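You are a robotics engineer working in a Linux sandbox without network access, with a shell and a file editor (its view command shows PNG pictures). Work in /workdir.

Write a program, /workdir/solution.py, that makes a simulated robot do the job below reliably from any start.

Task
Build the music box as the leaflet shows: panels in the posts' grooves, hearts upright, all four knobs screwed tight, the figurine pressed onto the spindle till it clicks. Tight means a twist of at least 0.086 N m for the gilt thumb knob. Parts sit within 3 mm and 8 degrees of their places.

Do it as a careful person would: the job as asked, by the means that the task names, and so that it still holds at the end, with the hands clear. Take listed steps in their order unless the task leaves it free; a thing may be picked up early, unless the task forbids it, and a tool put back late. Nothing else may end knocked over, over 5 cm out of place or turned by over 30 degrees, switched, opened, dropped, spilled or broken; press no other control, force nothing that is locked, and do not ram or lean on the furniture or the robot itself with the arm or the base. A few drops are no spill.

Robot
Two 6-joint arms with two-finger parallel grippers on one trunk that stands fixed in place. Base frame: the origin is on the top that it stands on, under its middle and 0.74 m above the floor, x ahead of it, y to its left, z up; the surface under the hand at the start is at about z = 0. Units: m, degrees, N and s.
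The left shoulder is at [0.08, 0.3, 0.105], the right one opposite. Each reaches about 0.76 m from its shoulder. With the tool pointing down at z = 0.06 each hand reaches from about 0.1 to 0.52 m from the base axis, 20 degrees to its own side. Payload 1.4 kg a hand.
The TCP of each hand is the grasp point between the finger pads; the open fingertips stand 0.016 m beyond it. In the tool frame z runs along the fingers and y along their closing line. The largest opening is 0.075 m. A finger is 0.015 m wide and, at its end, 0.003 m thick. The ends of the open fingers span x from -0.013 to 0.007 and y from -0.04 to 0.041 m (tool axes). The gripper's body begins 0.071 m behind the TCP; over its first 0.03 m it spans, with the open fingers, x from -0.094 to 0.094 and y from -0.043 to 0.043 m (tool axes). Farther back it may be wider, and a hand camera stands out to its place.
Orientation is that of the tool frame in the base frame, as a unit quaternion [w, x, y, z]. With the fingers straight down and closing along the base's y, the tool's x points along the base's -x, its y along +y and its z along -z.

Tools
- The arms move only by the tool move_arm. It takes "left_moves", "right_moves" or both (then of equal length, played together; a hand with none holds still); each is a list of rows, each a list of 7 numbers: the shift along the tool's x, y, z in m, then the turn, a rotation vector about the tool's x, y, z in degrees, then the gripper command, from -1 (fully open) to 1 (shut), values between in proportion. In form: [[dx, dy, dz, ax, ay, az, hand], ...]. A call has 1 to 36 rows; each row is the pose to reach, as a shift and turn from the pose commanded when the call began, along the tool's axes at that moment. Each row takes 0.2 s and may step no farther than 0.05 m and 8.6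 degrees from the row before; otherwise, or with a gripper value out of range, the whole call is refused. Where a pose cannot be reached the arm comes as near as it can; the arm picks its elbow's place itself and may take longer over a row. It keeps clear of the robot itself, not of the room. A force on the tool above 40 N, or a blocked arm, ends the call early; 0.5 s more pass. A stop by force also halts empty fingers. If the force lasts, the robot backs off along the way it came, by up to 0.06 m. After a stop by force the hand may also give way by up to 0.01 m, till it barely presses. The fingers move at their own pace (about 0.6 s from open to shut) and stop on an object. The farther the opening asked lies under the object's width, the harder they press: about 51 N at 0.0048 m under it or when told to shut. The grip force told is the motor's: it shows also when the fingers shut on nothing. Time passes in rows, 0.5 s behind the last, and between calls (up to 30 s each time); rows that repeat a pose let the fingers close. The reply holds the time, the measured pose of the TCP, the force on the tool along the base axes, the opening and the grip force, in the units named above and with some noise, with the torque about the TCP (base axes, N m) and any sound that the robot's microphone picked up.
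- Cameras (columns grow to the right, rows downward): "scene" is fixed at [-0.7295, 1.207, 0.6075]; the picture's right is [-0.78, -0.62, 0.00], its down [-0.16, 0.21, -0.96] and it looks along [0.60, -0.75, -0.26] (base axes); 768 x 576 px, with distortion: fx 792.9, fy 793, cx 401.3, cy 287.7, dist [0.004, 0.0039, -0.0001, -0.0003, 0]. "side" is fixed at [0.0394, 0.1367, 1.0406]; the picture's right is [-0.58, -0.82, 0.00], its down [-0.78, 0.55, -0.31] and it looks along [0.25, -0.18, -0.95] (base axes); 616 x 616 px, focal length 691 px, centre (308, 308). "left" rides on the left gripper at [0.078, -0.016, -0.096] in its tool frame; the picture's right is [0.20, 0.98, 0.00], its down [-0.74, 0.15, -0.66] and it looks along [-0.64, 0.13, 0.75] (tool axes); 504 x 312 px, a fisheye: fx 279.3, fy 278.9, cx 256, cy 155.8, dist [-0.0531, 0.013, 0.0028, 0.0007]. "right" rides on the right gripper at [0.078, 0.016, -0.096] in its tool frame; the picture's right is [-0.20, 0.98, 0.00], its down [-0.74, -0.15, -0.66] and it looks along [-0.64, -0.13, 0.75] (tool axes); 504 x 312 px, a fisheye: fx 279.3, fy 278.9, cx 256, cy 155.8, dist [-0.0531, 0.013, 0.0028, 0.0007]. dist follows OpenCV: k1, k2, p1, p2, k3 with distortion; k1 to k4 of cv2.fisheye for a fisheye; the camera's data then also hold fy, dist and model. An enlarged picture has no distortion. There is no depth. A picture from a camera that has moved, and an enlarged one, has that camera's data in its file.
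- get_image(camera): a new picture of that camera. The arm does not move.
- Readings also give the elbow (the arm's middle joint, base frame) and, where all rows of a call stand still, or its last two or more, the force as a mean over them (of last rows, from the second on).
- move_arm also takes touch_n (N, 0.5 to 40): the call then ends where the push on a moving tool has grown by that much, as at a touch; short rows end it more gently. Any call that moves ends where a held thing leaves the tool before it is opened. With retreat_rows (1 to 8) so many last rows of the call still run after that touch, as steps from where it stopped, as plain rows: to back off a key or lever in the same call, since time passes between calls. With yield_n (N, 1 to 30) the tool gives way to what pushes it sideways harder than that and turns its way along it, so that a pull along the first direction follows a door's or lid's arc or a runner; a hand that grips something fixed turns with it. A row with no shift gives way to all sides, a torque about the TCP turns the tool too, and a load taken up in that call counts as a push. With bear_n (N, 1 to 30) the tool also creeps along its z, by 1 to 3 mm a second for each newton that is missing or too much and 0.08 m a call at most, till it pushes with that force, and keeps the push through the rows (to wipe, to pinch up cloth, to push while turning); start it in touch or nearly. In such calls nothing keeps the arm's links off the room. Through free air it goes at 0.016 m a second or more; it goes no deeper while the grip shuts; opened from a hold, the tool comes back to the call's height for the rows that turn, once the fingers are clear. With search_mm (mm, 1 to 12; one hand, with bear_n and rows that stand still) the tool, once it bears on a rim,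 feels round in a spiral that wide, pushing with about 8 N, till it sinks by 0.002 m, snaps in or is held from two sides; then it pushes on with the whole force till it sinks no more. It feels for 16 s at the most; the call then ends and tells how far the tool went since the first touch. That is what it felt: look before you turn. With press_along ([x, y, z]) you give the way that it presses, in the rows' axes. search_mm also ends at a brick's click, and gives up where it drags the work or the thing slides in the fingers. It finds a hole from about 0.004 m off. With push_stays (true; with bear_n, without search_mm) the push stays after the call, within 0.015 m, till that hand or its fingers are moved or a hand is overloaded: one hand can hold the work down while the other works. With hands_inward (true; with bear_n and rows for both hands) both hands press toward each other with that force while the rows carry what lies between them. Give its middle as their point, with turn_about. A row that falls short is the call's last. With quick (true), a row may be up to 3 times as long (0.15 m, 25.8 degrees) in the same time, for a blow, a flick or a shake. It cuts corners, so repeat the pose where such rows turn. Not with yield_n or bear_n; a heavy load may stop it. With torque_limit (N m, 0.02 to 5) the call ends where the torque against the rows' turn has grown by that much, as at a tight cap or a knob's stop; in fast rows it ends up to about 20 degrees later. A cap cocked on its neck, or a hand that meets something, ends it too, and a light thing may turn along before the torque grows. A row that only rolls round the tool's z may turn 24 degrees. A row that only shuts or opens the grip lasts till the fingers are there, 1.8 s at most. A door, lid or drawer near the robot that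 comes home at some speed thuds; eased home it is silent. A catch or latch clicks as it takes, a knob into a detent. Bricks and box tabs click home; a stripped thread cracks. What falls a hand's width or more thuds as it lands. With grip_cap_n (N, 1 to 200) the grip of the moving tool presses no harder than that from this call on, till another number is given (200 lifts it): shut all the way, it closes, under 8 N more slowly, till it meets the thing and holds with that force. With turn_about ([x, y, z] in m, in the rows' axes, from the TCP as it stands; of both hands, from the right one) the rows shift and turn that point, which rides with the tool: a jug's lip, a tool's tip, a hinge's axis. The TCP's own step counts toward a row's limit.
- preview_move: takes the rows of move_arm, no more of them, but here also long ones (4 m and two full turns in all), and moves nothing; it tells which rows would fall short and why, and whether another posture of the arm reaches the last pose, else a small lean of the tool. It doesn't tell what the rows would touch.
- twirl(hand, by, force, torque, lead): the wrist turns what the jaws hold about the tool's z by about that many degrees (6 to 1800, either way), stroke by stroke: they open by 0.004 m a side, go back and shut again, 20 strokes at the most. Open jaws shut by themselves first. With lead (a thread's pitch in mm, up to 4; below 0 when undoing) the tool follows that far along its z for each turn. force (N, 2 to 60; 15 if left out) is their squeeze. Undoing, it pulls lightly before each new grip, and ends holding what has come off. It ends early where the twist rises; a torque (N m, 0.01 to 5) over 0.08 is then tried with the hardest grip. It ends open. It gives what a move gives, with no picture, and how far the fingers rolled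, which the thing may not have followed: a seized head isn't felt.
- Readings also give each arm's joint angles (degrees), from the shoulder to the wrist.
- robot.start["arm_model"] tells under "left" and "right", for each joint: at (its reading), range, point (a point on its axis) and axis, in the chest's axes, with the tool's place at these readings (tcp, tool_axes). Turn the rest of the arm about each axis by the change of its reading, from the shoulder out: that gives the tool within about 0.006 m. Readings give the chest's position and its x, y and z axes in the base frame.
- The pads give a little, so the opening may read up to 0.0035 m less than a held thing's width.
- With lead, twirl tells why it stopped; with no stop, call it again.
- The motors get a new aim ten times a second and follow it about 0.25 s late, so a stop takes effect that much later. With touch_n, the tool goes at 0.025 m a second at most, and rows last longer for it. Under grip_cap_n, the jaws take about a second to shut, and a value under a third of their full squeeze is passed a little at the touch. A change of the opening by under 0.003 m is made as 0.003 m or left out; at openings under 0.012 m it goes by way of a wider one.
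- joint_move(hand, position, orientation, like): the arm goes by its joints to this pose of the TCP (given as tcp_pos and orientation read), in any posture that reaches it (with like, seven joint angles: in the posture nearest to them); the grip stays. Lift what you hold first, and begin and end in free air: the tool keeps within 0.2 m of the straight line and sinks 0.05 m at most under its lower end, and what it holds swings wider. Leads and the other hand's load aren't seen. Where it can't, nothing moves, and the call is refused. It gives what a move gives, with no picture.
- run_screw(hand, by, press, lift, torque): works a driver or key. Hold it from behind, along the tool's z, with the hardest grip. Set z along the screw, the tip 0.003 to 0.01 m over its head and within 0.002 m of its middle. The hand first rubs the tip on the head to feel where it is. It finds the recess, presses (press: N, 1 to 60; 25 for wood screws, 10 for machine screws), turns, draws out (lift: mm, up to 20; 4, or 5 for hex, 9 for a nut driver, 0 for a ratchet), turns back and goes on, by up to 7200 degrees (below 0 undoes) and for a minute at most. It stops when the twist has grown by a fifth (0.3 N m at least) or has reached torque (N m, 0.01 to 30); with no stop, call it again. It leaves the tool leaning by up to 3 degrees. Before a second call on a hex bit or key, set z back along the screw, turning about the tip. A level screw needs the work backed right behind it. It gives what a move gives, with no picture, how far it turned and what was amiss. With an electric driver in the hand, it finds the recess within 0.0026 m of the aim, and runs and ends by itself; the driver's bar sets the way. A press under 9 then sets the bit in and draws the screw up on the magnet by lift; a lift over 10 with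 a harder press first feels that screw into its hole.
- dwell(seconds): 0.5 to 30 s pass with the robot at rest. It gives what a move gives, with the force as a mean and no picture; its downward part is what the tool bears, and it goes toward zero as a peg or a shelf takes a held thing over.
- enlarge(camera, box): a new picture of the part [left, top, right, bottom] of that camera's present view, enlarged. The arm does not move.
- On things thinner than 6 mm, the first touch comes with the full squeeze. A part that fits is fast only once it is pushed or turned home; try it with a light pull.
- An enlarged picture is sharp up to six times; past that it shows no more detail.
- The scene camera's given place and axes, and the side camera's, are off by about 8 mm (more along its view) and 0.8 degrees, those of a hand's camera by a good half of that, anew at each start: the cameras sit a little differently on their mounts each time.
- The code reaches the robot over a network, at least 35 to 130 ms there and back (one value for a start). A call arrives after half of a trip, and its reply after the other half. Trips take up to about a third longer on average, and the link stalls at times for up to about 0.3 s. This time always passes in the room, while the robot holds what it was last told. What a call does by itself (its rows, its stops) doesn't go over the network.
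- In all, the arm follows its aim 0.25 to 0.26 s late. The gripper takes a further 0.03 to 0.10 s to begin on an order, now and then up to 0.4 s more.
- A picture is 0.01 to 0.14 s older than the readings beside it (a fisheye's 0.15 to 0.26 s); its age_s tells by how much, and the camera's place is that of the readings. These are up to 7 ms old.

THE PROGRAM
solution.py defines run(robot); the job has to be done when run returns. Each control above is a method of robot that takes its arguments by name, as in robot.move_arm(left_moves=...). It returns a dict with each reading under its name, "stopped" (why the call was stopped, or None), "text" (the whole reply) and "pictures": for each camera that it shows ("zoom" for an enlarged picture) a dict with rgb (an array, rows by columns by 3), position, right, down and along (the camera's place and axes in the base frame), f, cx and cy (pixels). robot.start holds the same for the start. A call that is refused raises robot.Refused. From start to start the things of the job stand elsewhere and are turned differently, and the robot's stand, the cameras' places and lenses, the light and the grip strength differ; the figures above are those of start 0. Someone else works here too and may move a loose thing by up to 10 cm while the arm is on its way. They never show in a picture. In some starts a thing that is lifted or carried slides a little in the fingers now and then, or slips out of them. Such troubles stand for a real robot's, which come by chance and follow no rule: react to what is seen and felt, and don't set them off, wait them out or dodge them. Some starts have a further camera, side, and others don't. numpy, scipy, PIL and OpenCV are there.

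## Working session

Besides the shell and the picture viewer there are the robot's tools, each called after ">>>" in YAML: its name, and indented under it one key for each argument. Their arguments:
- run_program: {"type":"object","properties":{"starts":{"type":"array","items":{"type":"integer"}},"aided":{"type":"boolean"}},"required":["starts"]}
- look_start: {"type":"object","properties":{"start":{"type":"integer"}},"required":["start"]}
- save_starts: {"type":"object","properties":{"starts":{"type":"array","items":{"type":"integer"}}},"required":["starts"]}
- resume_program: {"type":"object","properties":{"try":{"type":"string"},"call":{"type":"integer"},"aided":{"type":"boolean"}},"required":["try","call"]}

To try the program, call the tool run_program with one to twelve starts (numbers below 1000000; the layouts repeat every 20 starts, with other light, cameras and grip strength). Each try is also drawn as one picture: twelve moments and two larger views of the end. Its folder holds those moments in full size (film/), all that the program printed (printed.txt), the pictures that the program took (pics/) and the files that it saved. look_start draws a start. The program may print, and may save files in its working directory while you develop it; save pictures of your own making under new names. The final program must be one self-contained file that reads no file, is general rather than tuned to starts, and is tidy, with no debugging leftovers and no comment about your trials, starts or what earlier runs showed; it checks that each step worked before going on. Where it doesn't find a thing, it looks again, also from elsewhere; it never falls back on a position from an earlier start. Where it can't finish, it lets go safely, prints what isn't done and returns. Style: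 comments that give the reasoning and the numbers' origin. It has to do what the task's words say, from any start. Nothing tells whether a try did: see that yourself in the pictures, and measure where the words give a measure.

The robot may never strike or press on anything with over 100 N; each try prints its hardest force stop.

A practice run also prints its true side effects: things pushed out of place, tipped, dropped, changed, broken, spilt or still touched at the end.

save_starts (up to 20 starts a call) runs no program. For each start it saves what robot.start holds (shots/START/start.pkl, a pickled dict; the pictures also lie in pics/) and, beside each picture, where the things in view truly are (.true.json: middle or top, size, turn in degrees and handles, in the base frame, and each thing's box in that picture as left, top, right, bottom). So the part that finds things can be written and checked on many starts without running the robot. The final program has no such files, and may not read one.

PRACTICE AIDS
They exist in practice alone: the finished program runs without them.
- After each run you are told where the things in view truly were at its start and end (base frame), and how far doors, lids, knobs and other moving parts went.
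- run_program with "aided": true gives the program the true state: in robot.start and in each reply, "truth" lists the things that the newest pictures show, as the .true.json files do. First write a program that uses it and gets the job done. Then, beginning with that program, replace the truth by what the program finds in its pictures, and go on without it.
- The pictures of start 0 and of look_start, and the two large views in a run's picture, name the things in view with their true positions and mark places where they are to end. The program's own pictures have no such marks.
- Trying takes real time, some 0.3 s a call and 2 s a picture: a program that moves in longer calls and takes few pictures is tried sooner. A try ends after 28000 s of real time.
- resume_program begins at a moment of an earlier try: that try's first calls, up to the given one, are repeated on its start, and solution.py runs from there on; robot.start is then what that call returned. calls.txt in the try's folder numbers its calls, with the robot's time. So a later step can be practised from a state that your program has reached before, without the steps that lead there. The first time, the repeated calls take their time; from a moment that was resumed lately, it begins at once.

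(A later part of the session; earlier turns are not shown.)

```bash
cd /workdir; cat src/h_cell.py src/i_plan.py
```

```text
# ---------------------------------------------------------------------------------------------
# The work cell: both arms, what is known to stand where, and moves that keep clear of it.

PARKED = np.array([-30, -15, 90, 75, 90, 0]) * DEG  # drawn in and turned to its own side
TRUNK = (0.065, 0.065), (0.052, 0.12), (0.034, 1)  # radius and top of its steps, with the robot's own margin
JOINT_SPEED = np.array([30, 25, 30, 40, 40, 60]) * DEG
NEEDED = {DECK: 1, MOVEMENT: 1, LONG_PANEL: 2, SHORT_PANEL: 2, FIGURINE: 1, POST: 4, KNOB: 4}


# Panels are sought in their stands first; a bare one has been dropped.
FAMILIES = [list(IN_STAND.values()), [DECK], [MOVEMENT], [FIGURINE], [POST], [KNOB], list(IN_STAND)]
BARE = {in_stand: kind for kind, in_stand in IN_STAND.items()}


class Part:
    def __init__(self, kind, T, came_from=None):
        if kind is POST and abs(T[2, 2]) < 0.9:
            # Both ends look the same. It has toppled away from where it stood, which was on the board.
            stood = (0, T[1, 3]) if came_from is None else came_from[:2]
            T = min(T @ POST.twins, key=lambda twin: norm(twin[:2, 3] - stood))
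        self.kind, self.T, self.seat = BARE.get(kind, kind), T, None
        self.stand = T if kind in BARE else None
        self.taken_from, self.setbacks = T, 0

    @property
    def middle(self):
        return apply(self.T, self.kind.shape.middle[None])[0]


class Cell:
    def __init__(self, robot):
        self.robot = robot
        self.rng = np.random.default_rng(0)
        self.arms = [Arm(robot, name) for name in ('right', 'left')]
        self.parts, self.stands, self.eyes = [], [], []
        self.plinth = pose()
        self.surveyed = False

    def things(self, without=()):
        held = [arm.held[0] for arm in self.arms if arm.held]
        stands = self.stands + [p.stand for p in self.parts if p.stand is not None]
        return ([(PLINTH, self.plinth)] + [(STAND, T) for T in stands]
                + [(p.kind.shape, p.T) for p in self.parts if p not in held and p not in without])

    def floor(self):
        """What a part may lie on."""
        heights = ground(np.stack(np.meshgrid(MAP_X, MAP_Y, indexing='ij'), -1))
        return Room(heights.astype(np.float32), self.things())

    def room(self, arm, without=(), near=None, other_at=None):
        """The room for one arm. Cloths lie beyond the board's ends; they are disregarded right
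        round a part that has to be fetched from there."""
        x, y = MAP_X[:, None], MAP_Y[None]
        heights = np.where((abs(x) < MAT_HALF[0]) & (abs(y) < MAT_HALF[1]), MAT_Z, 0)
        if not self.surveyed:
            heights = np.maximum(heights, 0.095)  # no part is taller
        cloth = 0.115 * (abs(y) > MAT_HALF[1] + 0.03) * (x < 1)
        if near is not None:
            cloth = cloth * (np.hypot(x - near[0], y - near[1]) > 0.2)
        leaflet = np.clip((x - LEAFLET_FOOT + 0.006) * np.tan(60 * DEG), 0, 0.28) * (abs(y) < LEAFLET_HALF + 0.005)
        heights = np.maximum(np.maximum(heights, cloth), leaflet)
        other = self.arms[arm is self.arms[0]]
        joints = [f[:3, 3] for f in other.frames(other.link if other_at is None else other_at)]
        trunk = np.mean([each.x[:3] - each.foot[:3, 3] for each in self.arms], 0)
        columns = [(trunk, *step) for step in TRUNK] + [(p, 0.06, 1) for p in joints]
        for (cx, cy, _), radius, top in columns + [(arm.x[:3], 0.055, 1), (joints[6], 0.11, 1)]:
            heights = np.maximum(heights, top * (np.hypot(x - cx, y - cy) < radius))
        return Room(heights.astype(np.float32), self.things(without))

    def outline(self, arm):
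        """Points on the hand and on what it holds, in the tool's frame."""
        points = hand_points(round(max(arm.width, arm.opening) / MM))
        if arm.held:
            part, grip = arm.held
            shape = part.kind.shape
            points = np.vstack([points, apply(inv(grip), np.vstack([shape.corners[::3], shape.skin[:150]]))])
        return points

    def travel(self, arm, goals, room):
        """Takes an arm to the first of these postures that it has a way to."""
        arm.regain_aim()
        for goal in goals:
            way = route(arm, goal, room, self.outline(arm), self.rng)
            if way:
                way = np.array([arm.link, *way])
                times = np.r_[0, np.cumsum((abs(np.diff(way, axis=0)) / JOINT_SPEED).max(1) + 1e-6)]
                rows = np.transpose([np.interp(eased_shares(times[-1]) * times[-1], times, q) for q in way.T])
                arm.bias /= 2
                return arm.go(rows, learn=0)
        raise Trouble(f'the {arm.name} arm finds no way')

    def park(self, arm):
        if abs(arm.link - PARKED).max() > 8 * DEG:
            self.travel(arm, [PARKED], self.room(arm, near=arm.tool()[:3, 3]))

    def use(self, arm):
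        """Makes way for one arm by parking the other."""
        self.park(self.arms[arm is self.arms[0]])
        return arm

    def nearer_arm(self, point):
        return min(self.arms, key=lambda arm: norm(point[:2] - arm.x[:2]))

    def go_and_look(self, arm, point, distance, avoid=(), steep=55 * DEG):
        """Takes a camera to where it sees a point well, and gives a wide picture."""
        self.use(arm)
        room = self.room(arm)
        for factor in (1, 1.2, 1.4):
            sights = viewpoints(arm, point, factor * distance, room, self.outline(arm), self.rng, avoid, steep)
            if sights:
                break
        self.travel(arm, sights, self.room(arm, near=arm.tool()[:3, 3]))
        return arm.look()

    # ----- finding

    def survey(self):
        """Wide pictures of the board and the table round it, from other places than last time.
        They also calibrate the arms."""
        views = []
        for arm in self.arms:
            for x, y in ((0, 0.3), (0.08, 0.42), (-0.1, 0.4), (-0.12, 0.2), (0.08, 0.22), (-0.17, 0.04), (0.05, 0.06)):
                point = np.array([x, -arm.side * y, MAT_Z])
                with contextlib.suppress(Trouble):
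                    views.append(self.go_and_look(arm, point, 0.25, self.eyes[-28:], 62 * DEG))
                    self.eyes.append(views[-1].eye)
        return views

    def inspect(self, point, radius, sides=2):
        """Close pictures of a place, from different sides."""
        arm, views = self.nearer_arm(point), []
        for _ in range(sides):
            self.go_and_look(arm, point, 0.17, [view.eye for view in views])
            views.append(arm.look(point, radius))
        return views

    def missing(self, kind):
        kind = BARE.get(kind, kind)
        return NEEDED[kind] - sum(part.kind is kind for part in self.parts)

    def take_in(self, views, around=None, radius=None):
        """Adds the missing parts that the views show. A faint one is looked at closely."""
        for family in FAMILIES:
            count = sum(map(self.missing, family))
            if not count:
                continue
            for score, T, kind in search(family, count, views, self.things(), self.floor(), self.rng, around, radius):
                middle = apply(T, kind.shape.middle[None])[0]
                DEV.log('found', kind.name, '%.2f' % score, middle / MM)  # DEV
                if score < SURE:
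                    close = self.inspect(middle, 2 * kind.shape.radius + 0.02)
                    again = (*best_fit(kind, T, showing(close + views, middle, self.things()), 2), kind)
                    afresh = search(family, 1, close, self.things(), self.floor(), self.rng, middle, 0.04)
                    score, T, kind = max([again, *afresh], key=lambda result: result[0])
                    DEV.log('  closely %.2f' % score)  # DEV
                if score > LIKELY and self.missing(kind):
                    self.parts.append(Part(kind, T, around))

    def find_in(self, seat, T):
        """Looks whether a part is in a seat's guide, near the pose T, at whatever height."""
        kind, T = seat.kind, seat.nearest(self.plinth, T)
        T = T @ kind.twins[int(T[2, 2] < 0)]
        middle, entry = apply(T, kind.shape.middle[None])[0], seat.entry - T[2, 3]
        views = showing(self.inspect(middle + entry / 2 * EZ, kind.shape.radius + 0.04), middle, self.things())
        fits = [confirm(kind, moved(T, rise * EZ) @ turn, views, in_axes(np.eye(3), (1, 1, 2), (3, 3, 8)))
                for rise in (0, 3 * MM, 6 * MM, max(entry - 10 * MM, 0), entry)
                for turn in spin(2, np.array([0, 22, -22, 45] if kind is POST else [0]) * DEG)]
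        score, T = max(fits, key=lambda result: result[0])
        DEV.log('find_in %.2f' % score, T[:3, 3] / MM)  # DEV
        if score > LIKELY:
            self.parts.append(Part(kind, T))

    def find_again(self, part, seats):
        """Forgets a part's pose and seeks it: in a seat that it was over, round where it was, then everywhere."""
        point = np.r_[part.T[:2, 3], MAT_Z]
        self.parts.remove(part)
        for seat in seats:
            if norm(seat.poses[0][:2, 3] - point[:2]) < 0.02:
                self.find_in(seat, part.T)
                if not self.missing(part.kind):
                    return
        views = []
        for count, distance in ((2, 0.22), (3, 0.3)):
            for _ in range(count):
                with contextlib.suppress(Trouble):
                    views.append(self.go_and_look(self.nearer_arm(point), point, distance, [v.eye for v in views], 62 * DEG))
            # What slips early in a lift drops back to where it was, perhaps into its stand's slot.
            score, T = best_fit(part.kind, part.taken_from, showing(views, part.taken_from[:3, 3], self.things()), 3)
            if score > SURE:
                self.parts.append(Part(part.kind, T, T[:3, 3]))
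            self.take_in(views, point, distance * 0.7)
            if not self.missing(part.kind):
                return
        self.take_in(views + self.survey())

    def loose(self, kind):
        """The parts of a kind that are still to be built in; seeks them if none is known."""
        if all(part.seat for part in self.parts if part.kind is kind):
            self.take_in(self.survey())
        return [part for part in self.parts if part.kind is kind and not part.seat]

    def fit_plinth(self, views, doubt):
        things = self.things()[1:]
        seen = [(view, [fingers_in(view), *things, *view.carried]) for view in views]
        return fit(PLINTH, self.plinth, seen, np.diag((doubt * np.array([1, 1, 0.3, 2, 2, 8])) ** 2))[0]

    def take_stock(self):
        views = []
        for arm in self.arms:
            arm.regain_aim()
            views.append(arm.look())
            self.eyes.append(views[-1].eye)
        for _ in range(2):
            views += self.survey()
            self.take_in(views)
            if not any(map(self.missing, NEEDED)):
                break
        self.surveyed = True
        self.plinth = self.fit_plinth([view for view, _ in showing(views, FLOOR * MM * EZ, [], 6)], 1 * MM)
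        DEV.log('plinth', gap(pose(), self.plinth) / spread(MM, DEG))  # DEV

# ---------------------------------------------------------------------------------------------
# Which hand takes a part, and how. Where no one grip suits both where the part lies and where it
# belongs, it is put down on the board in between: stood up, turned, or passed to the other hand.

RISE = 30 * MM  # the hand comes down on a part, and leaves it, straight over this height
JAW_GAP = {True: 2 * MM, False: 6 * MM}  # each jaw's distance from the part, where it is tight or not
GRAZE, BRUSH = 0.5 * MM, -3.5 * MM  # the least room under the hand; at need the soft arm may touch down
REGRIP = 4.0  # the cost of putting a part down; a lean of 45 degrees costs 1


class Seat:
    """A part's place in the box. `entry` is the height at which its guide takes it."""

    def __init__(self, kind, place, yaws, entry):
        self.kind, self.entry, self.part = kind, entry * MM, None
        self.poses = (spin(2, np.array(yaws) * DEG, np.array(place) * MM)[:, None] @ kind.twins).reshape(-1, 4, 4)
        # The part is lined up this high over its place: a panel above the rods that flank its way.
        self.rise = ((ROD_TOP + 7 if kind in IN_STAND else entry + 12) - place[2]) * MM

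    def may_hold(self, part):
        """Whether this seat's thread or snap may have taken the part, which then must not be lifted."""
        off = part.T[:3, 3] - self.poses[0][:3, 3]
        return self.kind is part.kind in (KNOB, FIGURINE) and norm(off[:2]) < 4 * MM and part.T[2, 3] < self.entry - 1 * MM

    def nearest(self, plinth, T):
        """The right pose that is turned least from T."""
        poses = plinth @ self.poses
        return poses[norm(gap(poses, T)[:, 3:]).argmin()]


def grip_costs(arm, places, grips, rise, least, most=55 * DEG, swing=np.inf):
    """Per place and grip: the cost of the tool's lean and of joints near their ends, and the cost
    `swing` where the hand cannot rise straight up from there."""
    leans = np.arccos(np.clip(-places[:, 2, :3] @ grips[:, :3, 2].T, -1, 1))
    level = abs(places[:, 2, :3] @ grips[:, :3, 1].T) < np.sin(25 * DEG)
    p, g = np.nonzero(level & (leans < most))
    cost = np.full(leans.shape, np.inf)
    for k in range(0, len(p), 50000):
        i, j = p[k:k + 50000], g[k:k + 50000]
        T = places[i] @ grips[j]
        solve = arm.solve if len(p) < 20000 else arm.solve_roughly
        there, above = slack(solve(T)), slack(solve(moved(T, rise * EZ)), PASSING_ELBOW)
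        cost[i, j] = ((leans[i, j] / (45 * DEG)) ** 2 + np.clip(1 - np.minimum(there, above) / (15 * DEG), 0, 1)
                      + np.where(there > least, 0, np.inf) + np.where(above > least, 0, swing))
    return cost


def crowding(cost, place, grips, openings, room, wary, graze):
    """Adds to one place's grip costs for want of room round the hand."""
    for opening in set(openings):
        mine = np.flatnonzero(np.isfinite(cost) & (openings == opening))
        T, points = place @ grips[mine], hand_points(round(opening / MM))
        cost[mine] += np.where(room.clearance(apply(T, points), CLOSE).min(1, initial=1) < graze[mine], np.inf, 0)
        cost[mine] += 0.1 * (wary.clearance(apply(T, points), 6 * MM) < 0).sum(1).clip(0, 9)


def ways_to_rest(part):
    """Pairs of orientations in which a part is let go and in which it then rests. Near the board the
    hand cannot lean far enough to turn a low part by a right angle. But the knob and the figurine
    topple only at 30 degrees or more, so from 15 they drop onto their bases."""
    kind, up = part.kind, part.T[2, :3]
    pairs = [(twin, twin) for twin in kind.twins[:1 + (kind is POST)]]
    if up[2] < 0.9 and kind is KNOB:
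        pairs = spin(1, np.array([(15, 0), (90, 90), (105, 90)]) * DEG)
    elif up[2] < 0.9 and kind is FIGURINE:
        pairs = [(pose(rot(-16 * DEG * unit(np.cross(EZ, up)))), pose()), [kind.nearest_rest(part.T)] * 2]
    elif abs(up[2]) < 0.9:
        pairs.append([kind.nearest_rest(part.T)] * 2)
        if kind in IN_STAND:
            pairs += [[spin(1, side * 90 * DEG)] * 2 for side in (1, -1)]
    return np.array([[kind.grounded(T) for T in pair] for pair in pairs])


def resting_places(part, room, rng):
    """Poses on free spots of the board: those in which to let go, and those in which the part rests."""
    radius = part.kind.shape.radius
    spots = np.c_[rng.uniform(-1, 1, (600, 2)) * (MAT_HALF - radius - 10 * MM), np.full(600, MAT_Z + 1e-4)]
    free = spots[room.clearance(spots, round(radius + 0.012, 3)) > 0]
    chosen = []
    for spot in sorted(free, key=lambda spot: room.clearance(spot, 0.07) < 0):
        if all(norm(spot - other) > 0.05 for other in chosen):
            chosen.append(spot)
    places = [spin(2, every(15) * DEG, spot)[:, None] @ pair for pair in ways_to_rest(part) for spot in chosen[:24]]
    return np.reshape(places, (-1, 2, 4, 4)).swapaxes(0, 1)


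def costs_on_board(arms, places, grips, widths, graze):
    """Per place on the board, arm and grip: the cost, where the hand keeps clear of the board."""
    cost = np.stack([grip_costs(arm, places, grips, RISE, 7 * DEG) for arm in arms], 1)
    for rest in np.unique(places[:, 2].round(5), axis=0):
        lowest = [(apply(G, hand_points(round(w / MM))) @ rest[:3]).min() for G, w in zip(grips, widths)]
        low = lowest + rest[3] < MAT_Z + graze
        cost[np.ix_(abs(places[:, 2] - rest).max(1) < 1e-4, range(len(arms)), low)] = np.inf
    return cost.astype(np.float32)


def plan(cell, part, seats, holder=None, graze=GRAZE):
    """The next step on a part's cheapest way to one of the seats: the arm, the grip and its
    width, the pose to put the part in, and the seat if it is one."""
    kind, arms = part.kind, cell.arms
    grips, widths, extra = kind.grips, kind.widths, kind.costs
    allowed = np.zeros(len(grips))
    if holder:  # the grip as it has come out may be a little deeper than planned
        grips, widths = np.r_[grips, [holder.held[1]]], np.r_[widths, holder.gripped]
        extra, allowed = np.r_[extra, 0], np.r_[allowed, 2 * MM]
    least = (1 if holder else 3) * DEG
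    rooms = [cell.room(arm, [part], part.middle, PARKED) for arm in arms]
    wary = [cell.room(arm, [part], None, PARKED) for arm in arms]

    def costs_at(place, rise, in_box):
        limits = (42 * DEG, np.inf) if in_box else (55 * DEG, REGRIP + 1)
        cost = np.array([grip_costs(arm, place[None], grips, rise, least, *limits)[0] for arm in arms])
        for a in range(2):
            crowding(cost[a], place, grips, widths + 2 * JAW_GAP[in_box or graze < 0], rooms[a], wary[a],
                     (GRAZE if in_box else graze) - allowed)
        return cost

    goals = [(cell.plinth @ T, seat) for seat in seats for T in seat.poses]
    put = np.array([2 * costs_at(T, max(seat.rise, RISE), True) + extra for T, seat in goals])
    if kind in (POST, FIGURINE):  # upside down, or back to front, they fit too, but only at need
        put[1::2] += 3 * REGRIP
    if kind is KNOB:
        # It must also be turned through a stroke from there: 90 degrees at least, better 180.
        for turn, most in ((45, np.inf), (90, np.inf), (135, 0.3), (180, 0.3)):
            put += np.minimum([0.2 * costs_at(T @ spin(2, -turn * DEG), 0, True) for T, _ in goals], most)
    # A round part may be thought of as turned any way about its axis.
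    lies = part.T @ spin(2, every(15) * DEG) if kind.round and not holder else [part.T]
    if holder:
        takes = np.full((1,) + put.shape[1:], np.inf)
        takes[0, arms.index(holder), -1] = 0
    elif seats[0].may_hold(part):
        takes = np.zeros((1,) + put.shape[1:])
    else:
        takes = np.array([costs_at(T, RISE, False) for T in lies])
    take = takes.min(0)

    def step(onward):
        k, a, g = np.unravel_index((onward + take).argmin(), onward.shape)
        return onward[k, a, g] + take[a, g], k, a, g

    total, k, a, g = step(put)
    goal = goals[k]
    # A panel topples easily on the board, so it is put there only if there is no other way.
    worth_trying = total > (100 if kind in IN_STAND else REGRIP + 2) and not seats[0].may_hold(part)
    places, rests = resting_places(part, rooms[0], cell.rng) if worth_trying else ([], [])
    if len(places):
        cost = costs_on_board(arms, places, grips, widths, graze - allowed)
        again = costs_on_board(arms, rests, grips, widths, graze - allowed) if abs(places - rests).max() > 0 else cost.copy()
        again[..., len(kind.grips):] = np.inf
        checked = set()
        for tries in range(81):
            if tries == 80:
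                cost[list(set(range(len(places))) - checked)] = np.inf
            # Backwards from the seats: the least cost onward from each place, by up to three regrips.
            in_hand, chain = [put.min(0)], []
            for _ in range(3):
                lying_there = (again + in_hand[-1]).min((1, 2)) + REGRIP
                in_hand.append(np.minimum(in_hand[0], (cost + lying_there[:, None, None]).min(0)))
                chain.append(lying_there)
            best, p, b, h = step(cost + lying_there[:, None, None])
            used, at = [p], p
            for level in (2, 1):
                c, i = np.unravel_index((again[at] + in_hand[level]).argmin(), take.shape)
                if in_hand[level][c, i] < in_hand[0][c, i]:
                    at = (cost[:, c, i] + chain[level - 1]).argmin()
                    used.append(at)
            if best >= total:
                break
            if checked >= set(used):
                total, a, g, goal = best, b, h, (places[p], None)
                break
            # The room round a place is only checked once a plan uses it.
            for p, c in itertools.product(set(used) - checked, range(2)):
                checked.add(p)
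                for costs, T in ((cost, places[p]), (again, rests[p])):
                    crowding(costs[p, c], T, grips, widths + 2 * JAW_GAP[False], rooms[c], wary[c], graze - allowed)
    if not np.isfinite(total):
        if graze == GRAZE:
            return plan(cell, part, seats, holder, BRUSH)
        raise (Trouble if holder else Lost)(f'no grip on the {kind.name} leads to its place')
    part.T = lies[takes[:, a, g].argmin()]
    DEV.log('== plan', kind.name, arms[a].name, '%.1f' % total, 'seat' if goal[1] else 'regrip', 'lean %.0f > %.0f' % tuple(angle_between((P @ grips[g])[:3, 2], -EZ) / DEG for P in (part.T, goal[0])), 't=%d' % max(arm.reply['t'] for arm in arms))  # DEV
    return arms[a], grips[g], widths[g], *goal
```

```bash
cd /workdir; cat src/j_hand.py
```

```text
# ---------------------------------------------------------------------------------------------
# Handling one part with one arm.

HOVER = 3 * MM
THREAD_PITCH = 0.8 * MM  # M5
# The pads slip on a knob at about 0.005 N m for each newton of the cap on the grip. A stop on torque
# is good to about 0.06 N m, so a limit of 0.16 proves the 0.086 N m that count as tight.
LIGHT_GRIP, FIRM_GRIP, TWIST = 20, 35, 0.16


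class Handling:
    def __init__(self, cell, arm, part):
        self.cell, self.arm, self.part, self.kind = cell, cell.use(arm), part, part.kind
        self.shape = part.kind.shape

    def look(self, margin=8 * MM):
        """A close picture of the part, with the things that may hide it there."""
        view = self.arm.look(self.part.middle, self.shape.radius + margin)
        near = [(shape, T) for shape, T in self.cell.things([self.part])
                if norm(apply(T, shape.middle[None])[0] - self.part.middle) < shape.radius + 0.12]
        return [(view, [fingers_in(view), *near])]

    def move(self, T, speed, **options):
        self.arm.go(self.arm.line(T, speed), **options)

    def raised(self, T, height):
        """The tool pose T lifted by the height: straight up as far as the arm reaches, then swung
        up by the shoulder."""
        arm = self.arm
        heights = np.linspace(0, height, 20)
        q = arm.solve(moved(T, heights[:, None] * EZ))
        k = np.argmin(np.r_[True, slack(q[1:], PASSING_ELBOW) > 2 * DEG, False]) - 1
        return arm.tool(swung(q[k], height - heights[k]))

    def over(self, T):
        """The pose above T at which the fingertips are clear of the part's top."""
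        top = apply(self.part.T, self.shape.corners)[:, 2].max()
        return self.raised(T, max(RISE, top + 22 * MM - T[2, 3]))

    def widest(self, T, width):
        """The opening for a tool at T that leaves the most room both inside and outside the jaws."""
        room = self.cell.room(self.arm, [self.part], self.part.middle)
        for jaw_gap in np.array([14, 11, 8, 6, 4, 3, 2]) * MM:
            opening = min(width + 2 * jaw_gap, FULL_OPENING)
            if room.clearance(apply(T, hand_points(round(opening / MM))), min(jaw_gap, 6 * MM)).min() > 0:
                break
        return opening

    def spot(self):
        """Measures the loose part from where the hand is."""
        part = self.part
        score, T = best_fit(self.kind, part.T, self.look(25 * MM), 2.5, turned=False)
        DEV.log('spot', self.kind.name, '%.2f' % score, gap(part.T, T) / spread(MM, DEG))  # DEV
        if score < (DOUBTFUL if norm(T[:3, 3] - part.T[:3, 3]) < 2.5 * MM else LIKELY):
            raise Lost(f'the {self.kind.name} is not seen where it was')
        part.T = T

    def pick(self, grip, width):
        """Takes the part, unless it turns out to lie so differently that it needs a new plan."""
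        arm, part = self.arm, self.part
        arm.opening = self.widest(part.T @ grip, width)
        self.cell.travel(arm, [arm.solve(self.over(part.T @ grip))], self.cell.room(arm, near=part.middle))
        before = part.T
        self.spot()
        if self.kind.round:
            part.T = nudged(before, np.r_[part.T[:3, 3] - before[:3, 3], np.cross(before[:3, 2], part.T[:3, 2])])
        change = gap(before, part.T)
        if norm(change[3:]) < 12 * DEG and norm(change[:3]) < 8 * MM:
            part.taken_from = part.T
            self.grasp(grip, width)
            if part.stand is not None:
                self.cell.stands.append(part.stand)
                part.stand = None
            self.lift()

    def lift(self):
        """Straight up: clear of the board, or in the box clear of the rods."""
        T = self.arm.tool()
        in_box = (abs(T[:2, 3]) < (0.07, 0.08)).all()
        lowest = apply(T, self.cell.outline(self.arm))[:, 2].min()
        self.move(self.raised(T, max(RISE, in_box * (SPINDLE_TOP * MM + 6 * MM - lowest))), 0.05)

    def grasp(self, grip, width):
        """Comes straight down on the part and closes the jaws."""
        arm, part, opening = self.arm, self.part, self.arm.opening
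        T = part.T @ grip
        arm.settle(self.raised(T, arm.tool()[2, 3] - T[2, 3]), 16 * MM * EZ, (opening - width) / 8, 3 * DEG, 5 * MM, tries=4)
        self.move(T, 0.04)
        arm.settle(T, 8 * MM * EZ, 1.2 * MM, 2 * DEG, 1.5 * MM, tries=3)
        if part.middle[2] < ground(part.middle) + 5 * MM:  # for so thin an edge the fingertips go down onto the board
            self.move(moved(T, -2.5 * MM * EZ), 0.01, learn=0)
        arm.fingers(0)
        DEV.log('closed', '%.1f of %.1f' % (arm.width / MM, width / MM), arm.reply[arm.name + '_gripper_force'])  # DEV
        if abs(arm.width - width) > min(5 * MM, 0.8 * width):
            self.let_go(opening)
            raise Lost(f'the fingers missed the {self.kind.name}')
        # The jaws have centred the part and squared it to their faces; it still stands at its height.
        tool = arm.tool()
        slip = gap(inv(tool) @ part.T, inv(grip))
        held = nudged(inv(tool) @ part.T, slip * (0, 1, 0, 1, 0, 1))
        arm.held, arm.gripped = (part, inv(held)), arm.width
        part.T = tool @ held
        covariance = np.linalg.inv(np.linalg.inv(in_axes(tool, (1.5, 1, 1.5), (1, 2, 1.5)))
                                   + np.diag([0, 0, (0.3 * MM) ** -2, 0, 0, 0]))
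        self.feel(covariance)

    def feel(self, covariance=None):
        """Measures how the part lies in the hand. It can slide only along the jaws' faces."""
        arm, part = self.arm, self.part
        if not arm.holds():
            raise Lost(f'the {self.kind.name} slipped out')
        part.T = arm.tool() @ inv(arm.held[1])
        views = self.look()
        tool = views[0][0].tool
        expected = tool @ inv(arm.held[1])
        if covariance is None:
            covariance = in_axes(tool, (0.8, 0.2, 0.8), (0.4, 2, 0.4))
        score, T = confirm(self.kind, expected, views, covariance, 3 * MM)
        if score < SURE:
            down = unit(tool[2, :3] * (-1, 0, -1))
            slid = [tool @ spin(1, angle, 10 * MM * EZ + slide * down) @ pose(p=-10 * MM * EZ) @ inv(arm.held[1])
                    for angle in every(15, 45) * DEG for slide in (0, 5 * MM, 10 * MM)]
            others = [confirm(self.kind, T, views, in_axes(tool, (3, 0.2, 3), (0.4, 8, 0.4)), 4 * MM) for T in slid]
            score, T = max([(score + 0.08, T), *others], key=lambda result: result[0])
            DEV.log('wide', '%.2f' % max(s for s, _ in others))  # DEV
        change = gap(inv(tool) @ expected, inv(tool) @ T)
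        DEV.log('feel %.2f' % score, change / spread(MM, DEG))  # DEV
        arm.held, part.T = (part, inv(T) @ tool), T
        if norm(change[:3]) > 5 * MM or norm(change[3:]) > 7 * DEG:
            raise Trouble(f'the {self.kind.name} has shifted in the fingers')

    def let_go(self, opening):
        """Opens the jaws and leaves straight up."""
        arm = self.arm
        if arm.held:
            self.part.T = arm.tool() @ inv(arm.held[1])
        arm.relax()
        arm.fingers(opening)
        arm.held = None
        self.move(self.over(arm.tool()), 0.06)

    def bring(self, T, height):
        """Carries the part to this height above the pose T."""
        arm = self.arm
        self.cell.travel(arm, [arm.solve(self.raised(T @ arm.held[1], height))],
                         self.cell.room(arm, near=self.part.middle))

    def put_down(self, T):
        arm = self.arm
        self.bring(T, RISE)
        self.feel()
        hover = moved(T, HOVER * EZ) @ arm.held[1]
        self.move(hover, 0.04)
        if self.kind in IN_STAND:  # on its end it topples at 3 degrees
            arm.settle(hover, np.zeros(3), 3 * MM, 0.5 * DEG, 1.5 * MM, tries=5)
        self.move(moved(T, -1.5 * MM * EZ) @ arm.held[1], 0.012, learn=0)
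        self.let_go(self.widest(arm.tool(), arm.gripped + 1 * MM))
        # A part that was let go at a tilt drops flat about its lowest point.
        flat, corners = laid_flat(self.kind, self.part.T), apply(self.part.T, self.shape.corners)
        self.part.T = moved(flat, (corners - apply(flat, self.shape.corners))[corners[:, 2].argmin()] * (1, 1, 0))

    def any_place(self):
        """A free spot to put the part down with the present grip, or else where it was taken from."""
        places = resting_places(self.part, self.cell.room(self.arm), self.cell.rng)[0]
        cost = costs_on_board([self.arm], places, self.arm.held[1][None], [self.arm.gripped], BRUSH)[:, 0, 0]
        return places[cost.argmin()] if np.isfinite(cost).any() else self.part.taken_from

    # ----- fitting a part in

    def height(self):
        return (self.arm.tool() @ inv(self.arm.held[1]))[2, 3]

    def wiggle(self, q, radius):
        """Rows about the posture q that lead the part's foot over a figure of loops and twist it
        to and fro. The moving joints lose their friction, so chamfers can guide the part."""
        arm = self.arm
        frames = arm.frames(q)
        J = jacobian(arm.side, frames, apply(frames[6], inv(arm.held[1])[None, :3, 3])[0])
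        phases = np.arange(1, 17)[:, None] / 16 * 2 * np.pi * (2, 3, 1)
        wrist = np.sin(phases) * radius * (1, 1, 0.5 / self.shape.radius) @ np.linalg.inv(J[3:, [0, 1, 5]])
        rows = np.tile(q, (len(wrist), 1))
        rows[:, 3:] += wrist
        rows[:, 1] -= wrist @ J[3:, 2] / J[1, 2]  # the shoulder keeps the height
        return rows

    def push(self, rows):
        stopped = self.arm.follow(rows, rest=1, learn=0)
        if stopped:
            raise Trouble(f'the {self.kind.name} is blocked: {stopped}')

    def engage(self, T, entry, depth):
        """Lowers the part, aimed at the pose T, till it is that deep in its guide."""
        arm = self.arm
        point = inv(arm.held[1])[:3, 3]
        touch = arm.solve(moved(T, (entry - T[2, 3]) * EZ) @ arm.held[1])
        # The shoulder is about level with the box, so it alone lowers the tool almost straight,
        # while friction holds the other joints where they were set.
        frames = arm.frames(touch)
        per_metre = np.eye(6)[1] / jacobian(arm.side, frames, apply(frames[6], point[None])[0])[1, 2]
        hover = arm.tool(touch + HOVER * per_metre)
        arm.settle(self.raised(hover, arm.tool()[2, 3] - hover[2, 3]), point, 1.5 * MM, 2 * DEG, 3 * MM, tries=3)
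        self.move(hover, 0.03)
        if not arm.settle(hover, point, 0.45 * MM):
            arm.bias = np.zeros(6)  # what it learnt while it was held back would mislead it
        # The arm gives about 0.5 N for each millimetre that it is kept from going.
        pressed = arm.link + (entry - 6 * MM - self.height()) * per_metre
        self.push(np.linspace(arm.link, pressed, 5)[1:])
        for radius in (1.5 * MM, 2.5 * MM, 4 * MM, None):
            DEV.log('engage: sank %.1f' % ((entry - self.height()) / MM), 'off', arm.miss(T @ arm.held[1], point)[[0, 1, 3, 4, 5]] / spread(MM, DEG)[1:], arm.force)  # DEV
            # Far off its aim or well above the entry, it has met something else than its guide.
            if norm(arm.miss(T @ arm.held[1], point)[:2]) > 6 * MM or self.height() > entry + 4 * MM:
                break
            if self.height() < entry - depth:
                return True
            if radius:
                self.push(self.wiggle(pressed, radius))
        return False

    def sink(self, T):
        """Slides the part down its guide to the pose T, in steps too short to build up force.
        Where it catches on a step, it is wiggled under a light push."""
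        arm, stuck = self.arm, 0
        while stuck < 5:
            before = self.height() - T[2, 3]
            step = min(6 * MM if stuck else 14 * MM, before + 4 * MM)
            rows = arm.line(moved(T, (before - step) * EZ) @ arm.held[1], 0.025)
            self.push(np.vstack([rows, self.wiggle(rows[-1], (0.3 + 1.2 * stuck) * MM)]) if stuck else rows)
            left = self.height() - T[2, 3]
            DEV.log('sink: %d left %.1f' % (stuck, left / MM), arm.force)  # DEV
            if left < 0.7 * MM:
                return True
            stuck = 0 if before - left > 0.5 * step + 0.5 * MM else stuck + 1
        return False

    def aim(self, seat, view):
        """The pose for the part, from where the picture shows the things that guide it."""
        cell, hiding = self.cell, [fingers_in(view), *view.carried]
        cell.plinth = cell.fit_plinth([view], 0.3 * MM)
        DEV.log('plinth', gap(pose(), cell.plinth) / spread(MM, DEG))  # DEV
        T = seat.nearest(cell.plinth, self.part.T)
        if self.kind in IN_STAND:
            posts = sorted((p for p in cell.parts if p.kind is POST and p.seat), key=lambda p: norm(p.middle - T[:3, 3]))[:2]
            grooves = []
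            for post in posts:
                post.T = fit(POST.shape, post.seat.nearest(cell.plinth, post.T), [(view, hiding + cell.things([post]))],
                             in_axes(np.eye(3), (0.4, 0.4, 0.05), (0.2, 0.2, 1.5)), 1.5 * MM)[0]
                both = apply(post.T, np.array([[5.5, 0, 25], [0, 5.5, 25]]) * MM)
                grooves.append(apply(inv(T), both)[norm(both - T[:3, 3]).argmin()])
            (x0, y0, _), (x1, y1, _) = grooves
            DEV.log('grooves', np.array(grooves)[:, :2].ravel() / MM)  # DEV
            T = T @ spin(2, (y1 - y0) / (x1 - x0), ((x0 + x1) / 2, (y0 + y1) / 2, 0))
        return T

    def set_in(self, seat, depth):
        """Brings the part over its seat and into its guide. Gives the pose that it was aimed at."""
        arm = self.arm
        for _ in range(6):
            self.feel()
            T = self.aim(seat, arm.look())
            if self.engage(T, seat.entry, depth):
                return T
            self.move(self.raised(T @ arm.held[1], seat.rise), 0.03)
        raise Trouble(f'the {self.kind.name} does not go in')

    def seen_at(self, T, views, starts):
        """Measures the released part near its pose T. Its guide fixes it sideways, so one picture
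        tells its height."""
        fits = [confirm(self.kind, start, views, in_axes(np.eye(3), (0.5, 0.5, 2), (1, 1, 6)), 2.5 * MM) for start in starts]
        score, found = max(fits, key=lambda result: result[0])
        DEV.log('seen %.2f' % score, gap(T, found) / spread(MM, DEG))  # DEV
        return min(found @ self.kind.twins, key=lambda F: norm(gap(T, F)[3:])) if score > DOUBTFUL else None

    def is_seated(self, T, felt):
        """Looks whether the released part sits at T: from where the hand is, and from another side
        too unless the arm felt it go home and the first look agrees."""
        part, views = self.part, self.look(25 * MM)
        turns = spin(2, np.array([0, 15, -15, 30, -30, 45] if self.kind is POST else [0]) * DEG)
        starts = [moved(T, rise * EZ) @ turn for turn in turns for rise in (0, 3 * MM, part.T[2, 3] - T[2, 3])]

        def home(found):
            rises = (apply(found, self.shape.corners) - apply(T, self.shape.corners))[:, 2]
            return rises.mean() < 1.3 * MM and rises.max() < 2 * MM and (self.kind.round or abs(gap(T, found)[5]) < 5 * DEG)

        found = self.seen_at(T, views, starts[:3]) if felt else None
        if found is None or not home(found):
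            self.cell.go_and_look(self.arm, part.middle, 0.17, [views[0][0].eye], 45 * DEG)
            found = self.seen_at(T, views + self.look(25 * MM), starts)
        if found is None:
            raise Lost(f'the {self.kind.name} is not seen in its place')
        part.T = found
        if self.kind in (POST, MOVEMENT) and abs(gap(T, found)[5]) > 60 * DEG:
            raise Trouble(f'the {self.kind.name} is in the wrong way round')
        return home(found)

    def insert(self, T, seat):
        arm, part = self.arm, self.part
        if T[2, 2] < 0:  # a post may go in either way up, but heights are those of a part's foot
            flip = self.kind.twins[1]
            T, part.T, arm.held = T @ flip, part.T @ flip, (part, inv(flip) @ arm.held[1])
        self.bring(T, seat.rise)
        arm.heard = ''
        T = self.set_in(seat, {KNOB: 2 * MM, FIGURINE: 1.5 * MM}.get(self.kind, 2.5 * MM))
        self.drive_home(T, seat, arm.held[1], arm.gripped)

    def drive_home(self, T, seat, grip, width):
        """Takes a part that is in its guide down to the pose T, lets go and checks it."""
        arm, part = self.arm, self.part
        for _ in range(3):
            if not arm.held:
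                if self.kind in (KNOB, FIGURINE):
                    part.T = pose(T[:3, :3], part.T[:3, 3])
                arm.opening = self.widest(part.T @ grip, width + 1 * MM)
                self.cell.travel(arm, [arm.solve(self.over(part.T @ grip))], self.cell.room(arm, near=part.middle))
                self.grasp(grip, width)
            felt = {KNOB: self.screw, FIGURINE: self.press}.get(self.kind, self.sink)(T)
            self.let_go(self.widest(arm.tool(), width + 1 * MM))
            # A knob's twist and the figurine's click cannot be seen; they must have been felt.
            if self.is_seated(T, felt) and (felt or self.kind not in (KNOB, FIGURINE)):
                part.seat, seat.part = seat, part
                return
        raise Trouble(f'the {self.kind.name} does not go home')

    # ----- the knobs and the figurine

    def stroke(self, T, start, end, speed, **options):
        """Turns the hand about the knob's axis, from one angle to another from the pose T."""
        arm = self.arm
        angles = start + (end - start) * eased_shares(abs(end - start) / speed)
        return arm.follow(arm.solve(T @ spin(2, angles) @ arm.held[1]), learn=0, **options)

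    def screw(self, T):
        """Runs the knob down with a light grip, which slips once it bears, then tightens it.
        Tells whether the twist was felt."""
        arm, part = self.arm, self.part
        angles = np.arange(-240, 241, 2) * DEG
        blocked = angles[(slack(arm.solve(T @ spin(2, angles) @ arm.held[1])) < 5 * DEG) & (abs(angles) > 3 * DEG)]
        first, last = blocked[blocked > 0].min(), blocked[blocked < 0].max()
        DEV.log('span', first / DEG, last / DEG, 'height', self.height() / MM)  # DEV
        # The first stroke starts the thread. It is slow, and pushes with about 1.5 N.
        if self.stroke(moved(T, (self.height() - T[2, 3] - 3 * MM) * EZ), 0, last, 40 * DEG):
            raise Trouble('the knob is blocked')
        arm.held = part, KNOB.grips[norm(gap(KNOB.grips, arm.held[1])[:, 3:]).argmin()]
        at, level = last, moved(T, 1.5 * MM * EZ)

        def regrip(angle, cap):
            arm.fingers(34 * MM, cap)
            self.stroke(level, at, angle, 90 * DEG, quick=True)
            arm.settle(level @ spin(2, angle) @ arm.held[1], 11 * MM * EZ, 2 * MM, 3 * DEG, 2 * MM, tries=3)
            arm.fingers(0, cap)
            if not arm.holds():
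                raise Lost('the knob has come off its rod')

        high = 5 * MM
        for _ in range(4):
            for _ in range(int(np.ceil(high / THREAD_PITCH * 2 * np.pi / (first - last)))):
                regrip(first, LIGHT_GRIP)
                self.stroke(moved(level, -2.5 * MM * EZ), first, last, 80 * DEG, quick=True)
            arm.fingers(44 * MM, LIGHT_GRIP)
            part.T = moved(T, 2 * MM * EZ)
            found = self.seen_at(T, self.look(), [moved(T, rise * EZ) for rise in (0, 2.5 * MM, 5 * MM)])
            if found is None:
                raise Lost('the knob is not seen on its rod')
            high = found[2, 3] - T[2, 3]
            if high < 0.9 * MM:
                break
        else:
            return False
        middle = (first + last) / 2
        for _ in range(8):
            regrip(middle + 50 * DEG, HARDEST)
            stopped = self.stroke(T, middle + 50 * DEG, middle - 50 * DEG, 30 * DEG, torque_limit=TWIST)
            at = gap(T, arm.tool() @ inv(arm.held[1]))[5]
            at = middle + (at - middle + np.pi) % (2 * np.pi) - np.pi
            DEV.log('tighten', (middle + 50 * DEG - at) / DEG, stopped, arm.reply[arm.name + '_ft_torque'])  # DEV
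            if stopped and 'torque' in stopped:
                # After such a stop the arm may pull back a little. A last stroke, with a grip that
                # slips at the same twist, makes sure that the knob is left tight.
                regrip(middle + 20 * DEG, FIRM_GRIP)
                self.stroke(T, middle + 20 * DEG, middle - 20 * DEG, 25 * DEG)
                DEV.log('last', arm.reply[arm.name + '_ft_torque'], arm.reply[arm.name + '_gripper_force'])  # DEV
                arm.fingers(34 * MM)
                return True
        return False

    def bear_down(self, T, forces):
        """Pushes the part down, harder and harder, and tells whether it has clicked. Each joint
        leads by just its share of the force, so that the push stays straight."""
        arm = self.arm
        for force in forces:
            if 'snap' in arm.heard or 'click' in arm.heard:
                break
            frames = arm.frames(arm.link)
            J = jacobian(arm.side, frames, apply(frames[6], inv(arm.held[1])[None, :3, 3])[0])
            upright = arm.solve(moved(T, (self.height() - T[2, 3]) * EZ) @ arm.held[1])
            aim = upright + arm.lead(upright, -np.sign(J[:, 2]) * (0, 1, 1, 0, 0, 0)) - force * J[:, 2] / STIFFNESS
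            if arm.send([*np.linspace(arm.aim, aim, 5)[1:], aim, aim]):
                break
            DEV.log('press', force, 'left %.1f' % ((self.height() - T[2, 3]) / MM), arm.force, arm.miss(T @ arm.held[1], inv(arm.held[1])[:3, 3]) / spread(MM, DEG))  # DEV
        return 'snap' in arm.heard or 'click' in arm.heard

    def press(self, T):
        """Presses the figurine onto its spindle. The pads slide on its base at about 20 N; for more
        than that, the fingertips stand on the base's rim, on both sides of the skirt."""
        arm, part = self.arm, self.part
        if self.bear_down(T, (5, 9, 13, 16, 19)):
            return True
        part.T = moved(T, 1.5 * MM * EZ)
        arm.relax()
        arm.fingers(52 * MM)
        grip = moved(FIGURINE.grips[norm(gap(FIGURINE.grips, arm.held[1])[:, 3:]).argmin()], 11 * MM * EZ)
        arm.held = part, grip
        self.move(part.T @ grip, 0.03)
        arm.settle(part.T @ grip, 16 * MM * EZ, 1 * MM, 2 * DEG, tries=3)
        arm.fingers(0, LIGHT_GRIP / 2)
        arm.gripped = arm.width
        DEV.log('skirt', arm.width / MM)  # DEV
        # No snap takes more than about 25 N; one that is silent under 32 N was home already.
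        return self.bear_down(T, (10, 16, 21, 25, 29, 33)) or arm.force[2] > 30
```

```bash
cd /workdir; cat src/k_job.py src/z_dev.py; cat dev/lead.py; cat dev/f5.py
```

```text
def seats_in_order():
    """The leaflet's steps. A post's grooves face its neighbours, the movement's dark block is on
    the right, and the figurine's buttons are in front."""
    corners = list(zip(RODS, (180, 90, 0, 270)))
    return [[Seat(MOVEMENT, (0, 0, FLOOR), [-90], PIN_TOP)],
            [Seat(POST, (*at, POST_FOOT), [yaw], ROD_TOP) for at, yaw in corners],
            [Seat(LONG_PANEL, (x, 0, FLOOR), [90], DECK_FOOT) for x in (36, -36)],
            [Seat(SHORT_PANEL, (0, y, FLOOR), [0], DECK_FOOT) for y in (48, -48)],
            [Seat(DECK, (0, 0, DECK_FOOT), [90], SPINDLE_TOP)],
            [Seat(KNOB, (*at, DECK_FOOT + 5), every(15), ROD_TOP) for at in RODS],
            [Seat(FIGURINE, (0, 0, DECK_FOOT + 16.5), [90], SPINDLE_TOP)]]


class Job:
    def __init__(self, robot):
        self.cell, self.steps = Cell(robot), seats_in_order()
        self.part = self.busy = None  # the part in work, and its handling while an arm is at it
        self.troubles = Trouble, robot.Refused, np.linalg.LinAlgError

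    def begun(self, part):
        return [seat for seats in self.steps for seat in seats if seat.may_hold(part)]

    def advance(self, seats):
        """Takes one part a step nearer to one of these seats."""
        cell = self.cell
        if not self.busy:
            parts = cell.loose(seats[0].kind)
            if not parts:
                raise Trouble(f'no {seats[0].kind.name} is to be found')
            self.part = part = min(parts, key=lambda part: (not self.begun(part), part.setbacks))
            part.setbacks += 1
            arm, grip, width, T, seat = plan(cell, part, self.begun(part) or seats)
            self.busy = Handling(cell, arm, part)
            if self.begun(part):
                self.busy.drive_home(T, seat, grip, width)
            else:
                self.busy.pick(grip, width)
            part.setbacks -= 1
        if self.busy.arm.held:
            try:
                *_, T, seat = plan(cell, self.part, seats, self.busy.arm)
            except Trouble:  # the grip has come out so that it leads nowhere
                T, seat = self.busy.any_place(), None
            if seat:
                self.busy.insert(T, seat)
            else:
                self.busy.put_down(T)
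        self.busy = None

    def recover(self, trouble, seats):
        """Gets the hand clear, and seeks its part if that has been lost."""
        handling, part, lost = self.busy, self.part, isinstance(trouble, Lost)
        if handling:
            arm = handling.arm
            arm.relax()
            if arm.held:
                part.T = arm.tool() @ inv(arm.held[1])
                lost = lost or not arm.holds()
                if lost or self.begun(part):
                    arm.held = None
                    arm.fingers(min(arm.gripped + 10 * MM, FULL_OPENING))
            self.busy = handling if arm.held else None
            with contextlib.suppress(Trouble):
                handling.lift()
        if lost:
            self.cell.find_again(part, seats)

    def fill(self, seats):
        """One step of the leaflet."""
        failures = 0
        for _ in range(12 + 8 * len(seats)):
            free = [seat for seat in seats if not seat.part]
            if not free or failures > 5 + len(seats):
                break
            DEV.save(self.cell, self.steps) if not self.busy else None  # DEV
            try:
                self.advance(free)
            except self.troubles as trouble:
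                print('Setback:', trouble)
                DEV.log('!! trouble', repr(trouble))  # DEV
                failures += 1
                with contextlib.suppress(*self.troubles):
                    self.recover(trouble, free)
        return all(seat.part for seat in seats)

    def finish(self):
        """Puts down what is still held and draws both arms in."""
        for arm in self.cell.arms:
            with contextlib.suppress(*self.troubles):
                if arm.held:
                    handling = Handling(self.cell, arm, arm.held[0])
                    handling.put_down(handling.any_place())
            with contextlib.suppress(*self.troubles):
                self.cell.park(arm)


def run(robot):
    DEV.on, robot = True, Counted(robot)  # DEV
    job = Job(robot)
    with contextlib.suppress(*job.troubles):
        job.cell.take_stock()
    # A later step would shut in what an earlier one has left undone, so the job ends there.
    done = all(job.fill(seats) for seats in job.steps)
    job.finish()
    undone = [seat.kind.name for seats in job.steps for seat in seats if not seat.part]
    print('The music box is built.' if done else 'Not built in: ' + ', '.join(undone))
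import pickle, time  # DEV
np.set_printoptions(precision=1, suppress=True, linewidth=200)  # DEV
class Dev:  # DEV
    views = []  # DEV
    on = False  # DEV
    def saw(self, view, expected):  # DEV
        d = gap(expected, view.T)  # DEV
        view.n = len(self.views)  # DEV
        self.views.append(dict(f=view.f, cx=view.centre[0] + .5, cy=view.centre[1] + .5, T=view.T, tool=view.tool, width=view.width, hand=view.hand.name, located=view.information is not None, link=view.hand.link.copy(), x=view.hand.x.copy(), mount=view.hand.camera_on_tool(), surprise=d, board=view.board_colour, held=[(view.hand.held[0].kind.name, T) for s, T in view.carried]))  # DEV
        if self.on: pickle.dump(self.views, open('views.pkl', 'wb'))  # DEV
    def log(self, *a):  # DEV
        if self.on: print('[%d]' % (len(self.views) - 1), *a, file=open('log.txt', 'a'))  # DEV
DEV = Dev()  # DEV
def _lead(arm, way, path):  # DEV
    if DEV.on: print(arm.name, int(bool(arm.held)), *['%.2f' % v for v in np.r_[way, (arm.aim - arm.motor) / DEG, arm.motor / DEG, (path[-1] - path[-2]) / DEG, arm.bias / DEG, arm.lead(arm.link, way) / DEG]], file=open('lead.txt', 'a'))  # DEV
DEV.lead = _lead  # DEV
class Counted:  # DEV
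    def __init__(self, robot, n=0): self.r, self.n, self.start, self.Refused = robot, n, robot.start, robot.Refused  # DEV
    def __getattr__(self, name):  # DEV
        def call(**k):  # DEV
            out = getattr(self.r, name)(**k); self.n += 1; return out  # DEV
        return call  # DEV
def _save(c, groups):  # DEV
    seats = [s for g in groups for s in g]  # DEV
    d = dict(arms=[{k: v for k, v in a.__dict__.items() if k not in ('robot', 'held')} for a in c.arms], parts=[(p.kind.name, p.T, seats.index(p.seat) if p.seat else None, p.stand) for p in c.parts], held=[a.held and (c.parts.index(a.held[0]), a.held[1]) for a in c.arms], stands=c.stands, plinth=c.plinth, start=c.robot.start)  # DEV
    pickle.dump(d, open('state%d.pkl' % c.robot.n, 'wb')); DEV.log('state', c.robot.n)  # DEV
def _load(robot, groups, run, n):  # DEV
    d = pickle.load(open('/workdir/runs/%s/state%d.pkl' % (run, n), 'rb')); robot = Counted(robot, n); robot.start = d['start']  # DEV
    c = Cell(robot); c.stands, c.plinth, c.surveyed = d['stands'], d['plinth'], True; seats = [s for g in groups for s in g]  # DEV
    for name, T, s, *st in d['parts']:  # DEV
        p = Part({k.name: k for k in NEEDED}[name], T); c.parts.append(p); p.stand = st[0] if st else None  # DEV
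        if s is not None: p.seat = seats[s]; seats[s].part = p  # DEV
    for a, e, h in zip(c.arms, d['arms'], d['held']): a.__dict__.update(e); a.heard = ''; a.held = h and (c.parts[h[0]], h[1])  # DEV
    return c  # DEV
DEV.save, DEV.load = _save, _load  # DEV
from vs import *
import glob
np.set_printoptions(precision=1,suppress=True,linewidth=200)
allx=[]
for run in sorted(sum((glob.glob('/workdir/runs/%s*'%r) for r in sys.argv[1:]),[])):
    rows=[l.split() for l in open(run+'/lead.txt')]
    D=np.array([r[2:] for r in rows],float);way,am,mo,st,bi,le=np.split(D,6,1)
    ex=[]
    for i in range(len(D)):
        f=links(1,mo[i]*DEG);reach=norm(f[5][:2,3]+.07*f[5][:2,2])-.02
        band=FRICTION/DEG;band[1]=.1+2.8*reach;mid=np.zeros(6);mid[1]=.4-1.8*reach
        ex.append((abs(am[i]-mid)-band).max())
    ex=np.array(ex);allx.append(ex);prev={};out=[]
    for i,r in enumerate(rows):
        if ex[i]>1.2 and i-prev.get(r[0],-99)>12: out.append('%d%s q%s ex%.1f n%d'%(i,r[0][0],mo[i].round().astype(int).tolist(),ex[i],sum(ex[j]>1.2 for j in range(i,min(i+60,len(ex))) if rows[j][0]==r[0])))
        if ex[i]>1.2: prev[r[0]]=i
    print(run[-11:],len(ex),'; '.join(out))
print(np.histogram(np.concatenate(allx),np.r_[-9,np.arange(0,2.1,.2),9])[0])
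from vs import *
import time
H=np.float32(ground(np.stack(np.meshgrid(MAP_X,MAP_Y,indexing='ij'),-1)))
for run in sys.argv[1:]:
    rng=np.random.default_rng(0);s=int(run.split('start')[1]);V=load(run);views=[V[k] for k in range(16)]
    for h in ('left','right'):
        c=np.median([v.board_colour for v in views if v.name==h and v.blue.mean()>.15],0)
        for v in views:
            if v.name==h:v.board_colour=c
    things=[(PLINTH,pose())];room=Room(H,things);t=time.time()
    q=[p for k,p,_,_ in truth(s) if k is FIGURINE][0]
    r=search([FIGURINE],3,views,things,room,rng)
    print(run,' '.join('%.2f@%d'%(sc,norm(apply(T,FIGURINE.shape.middle[None])[0]-q)/MM) for sc,T,_ in r),'%.0fs'%(time.time()-t),flush=True)
```

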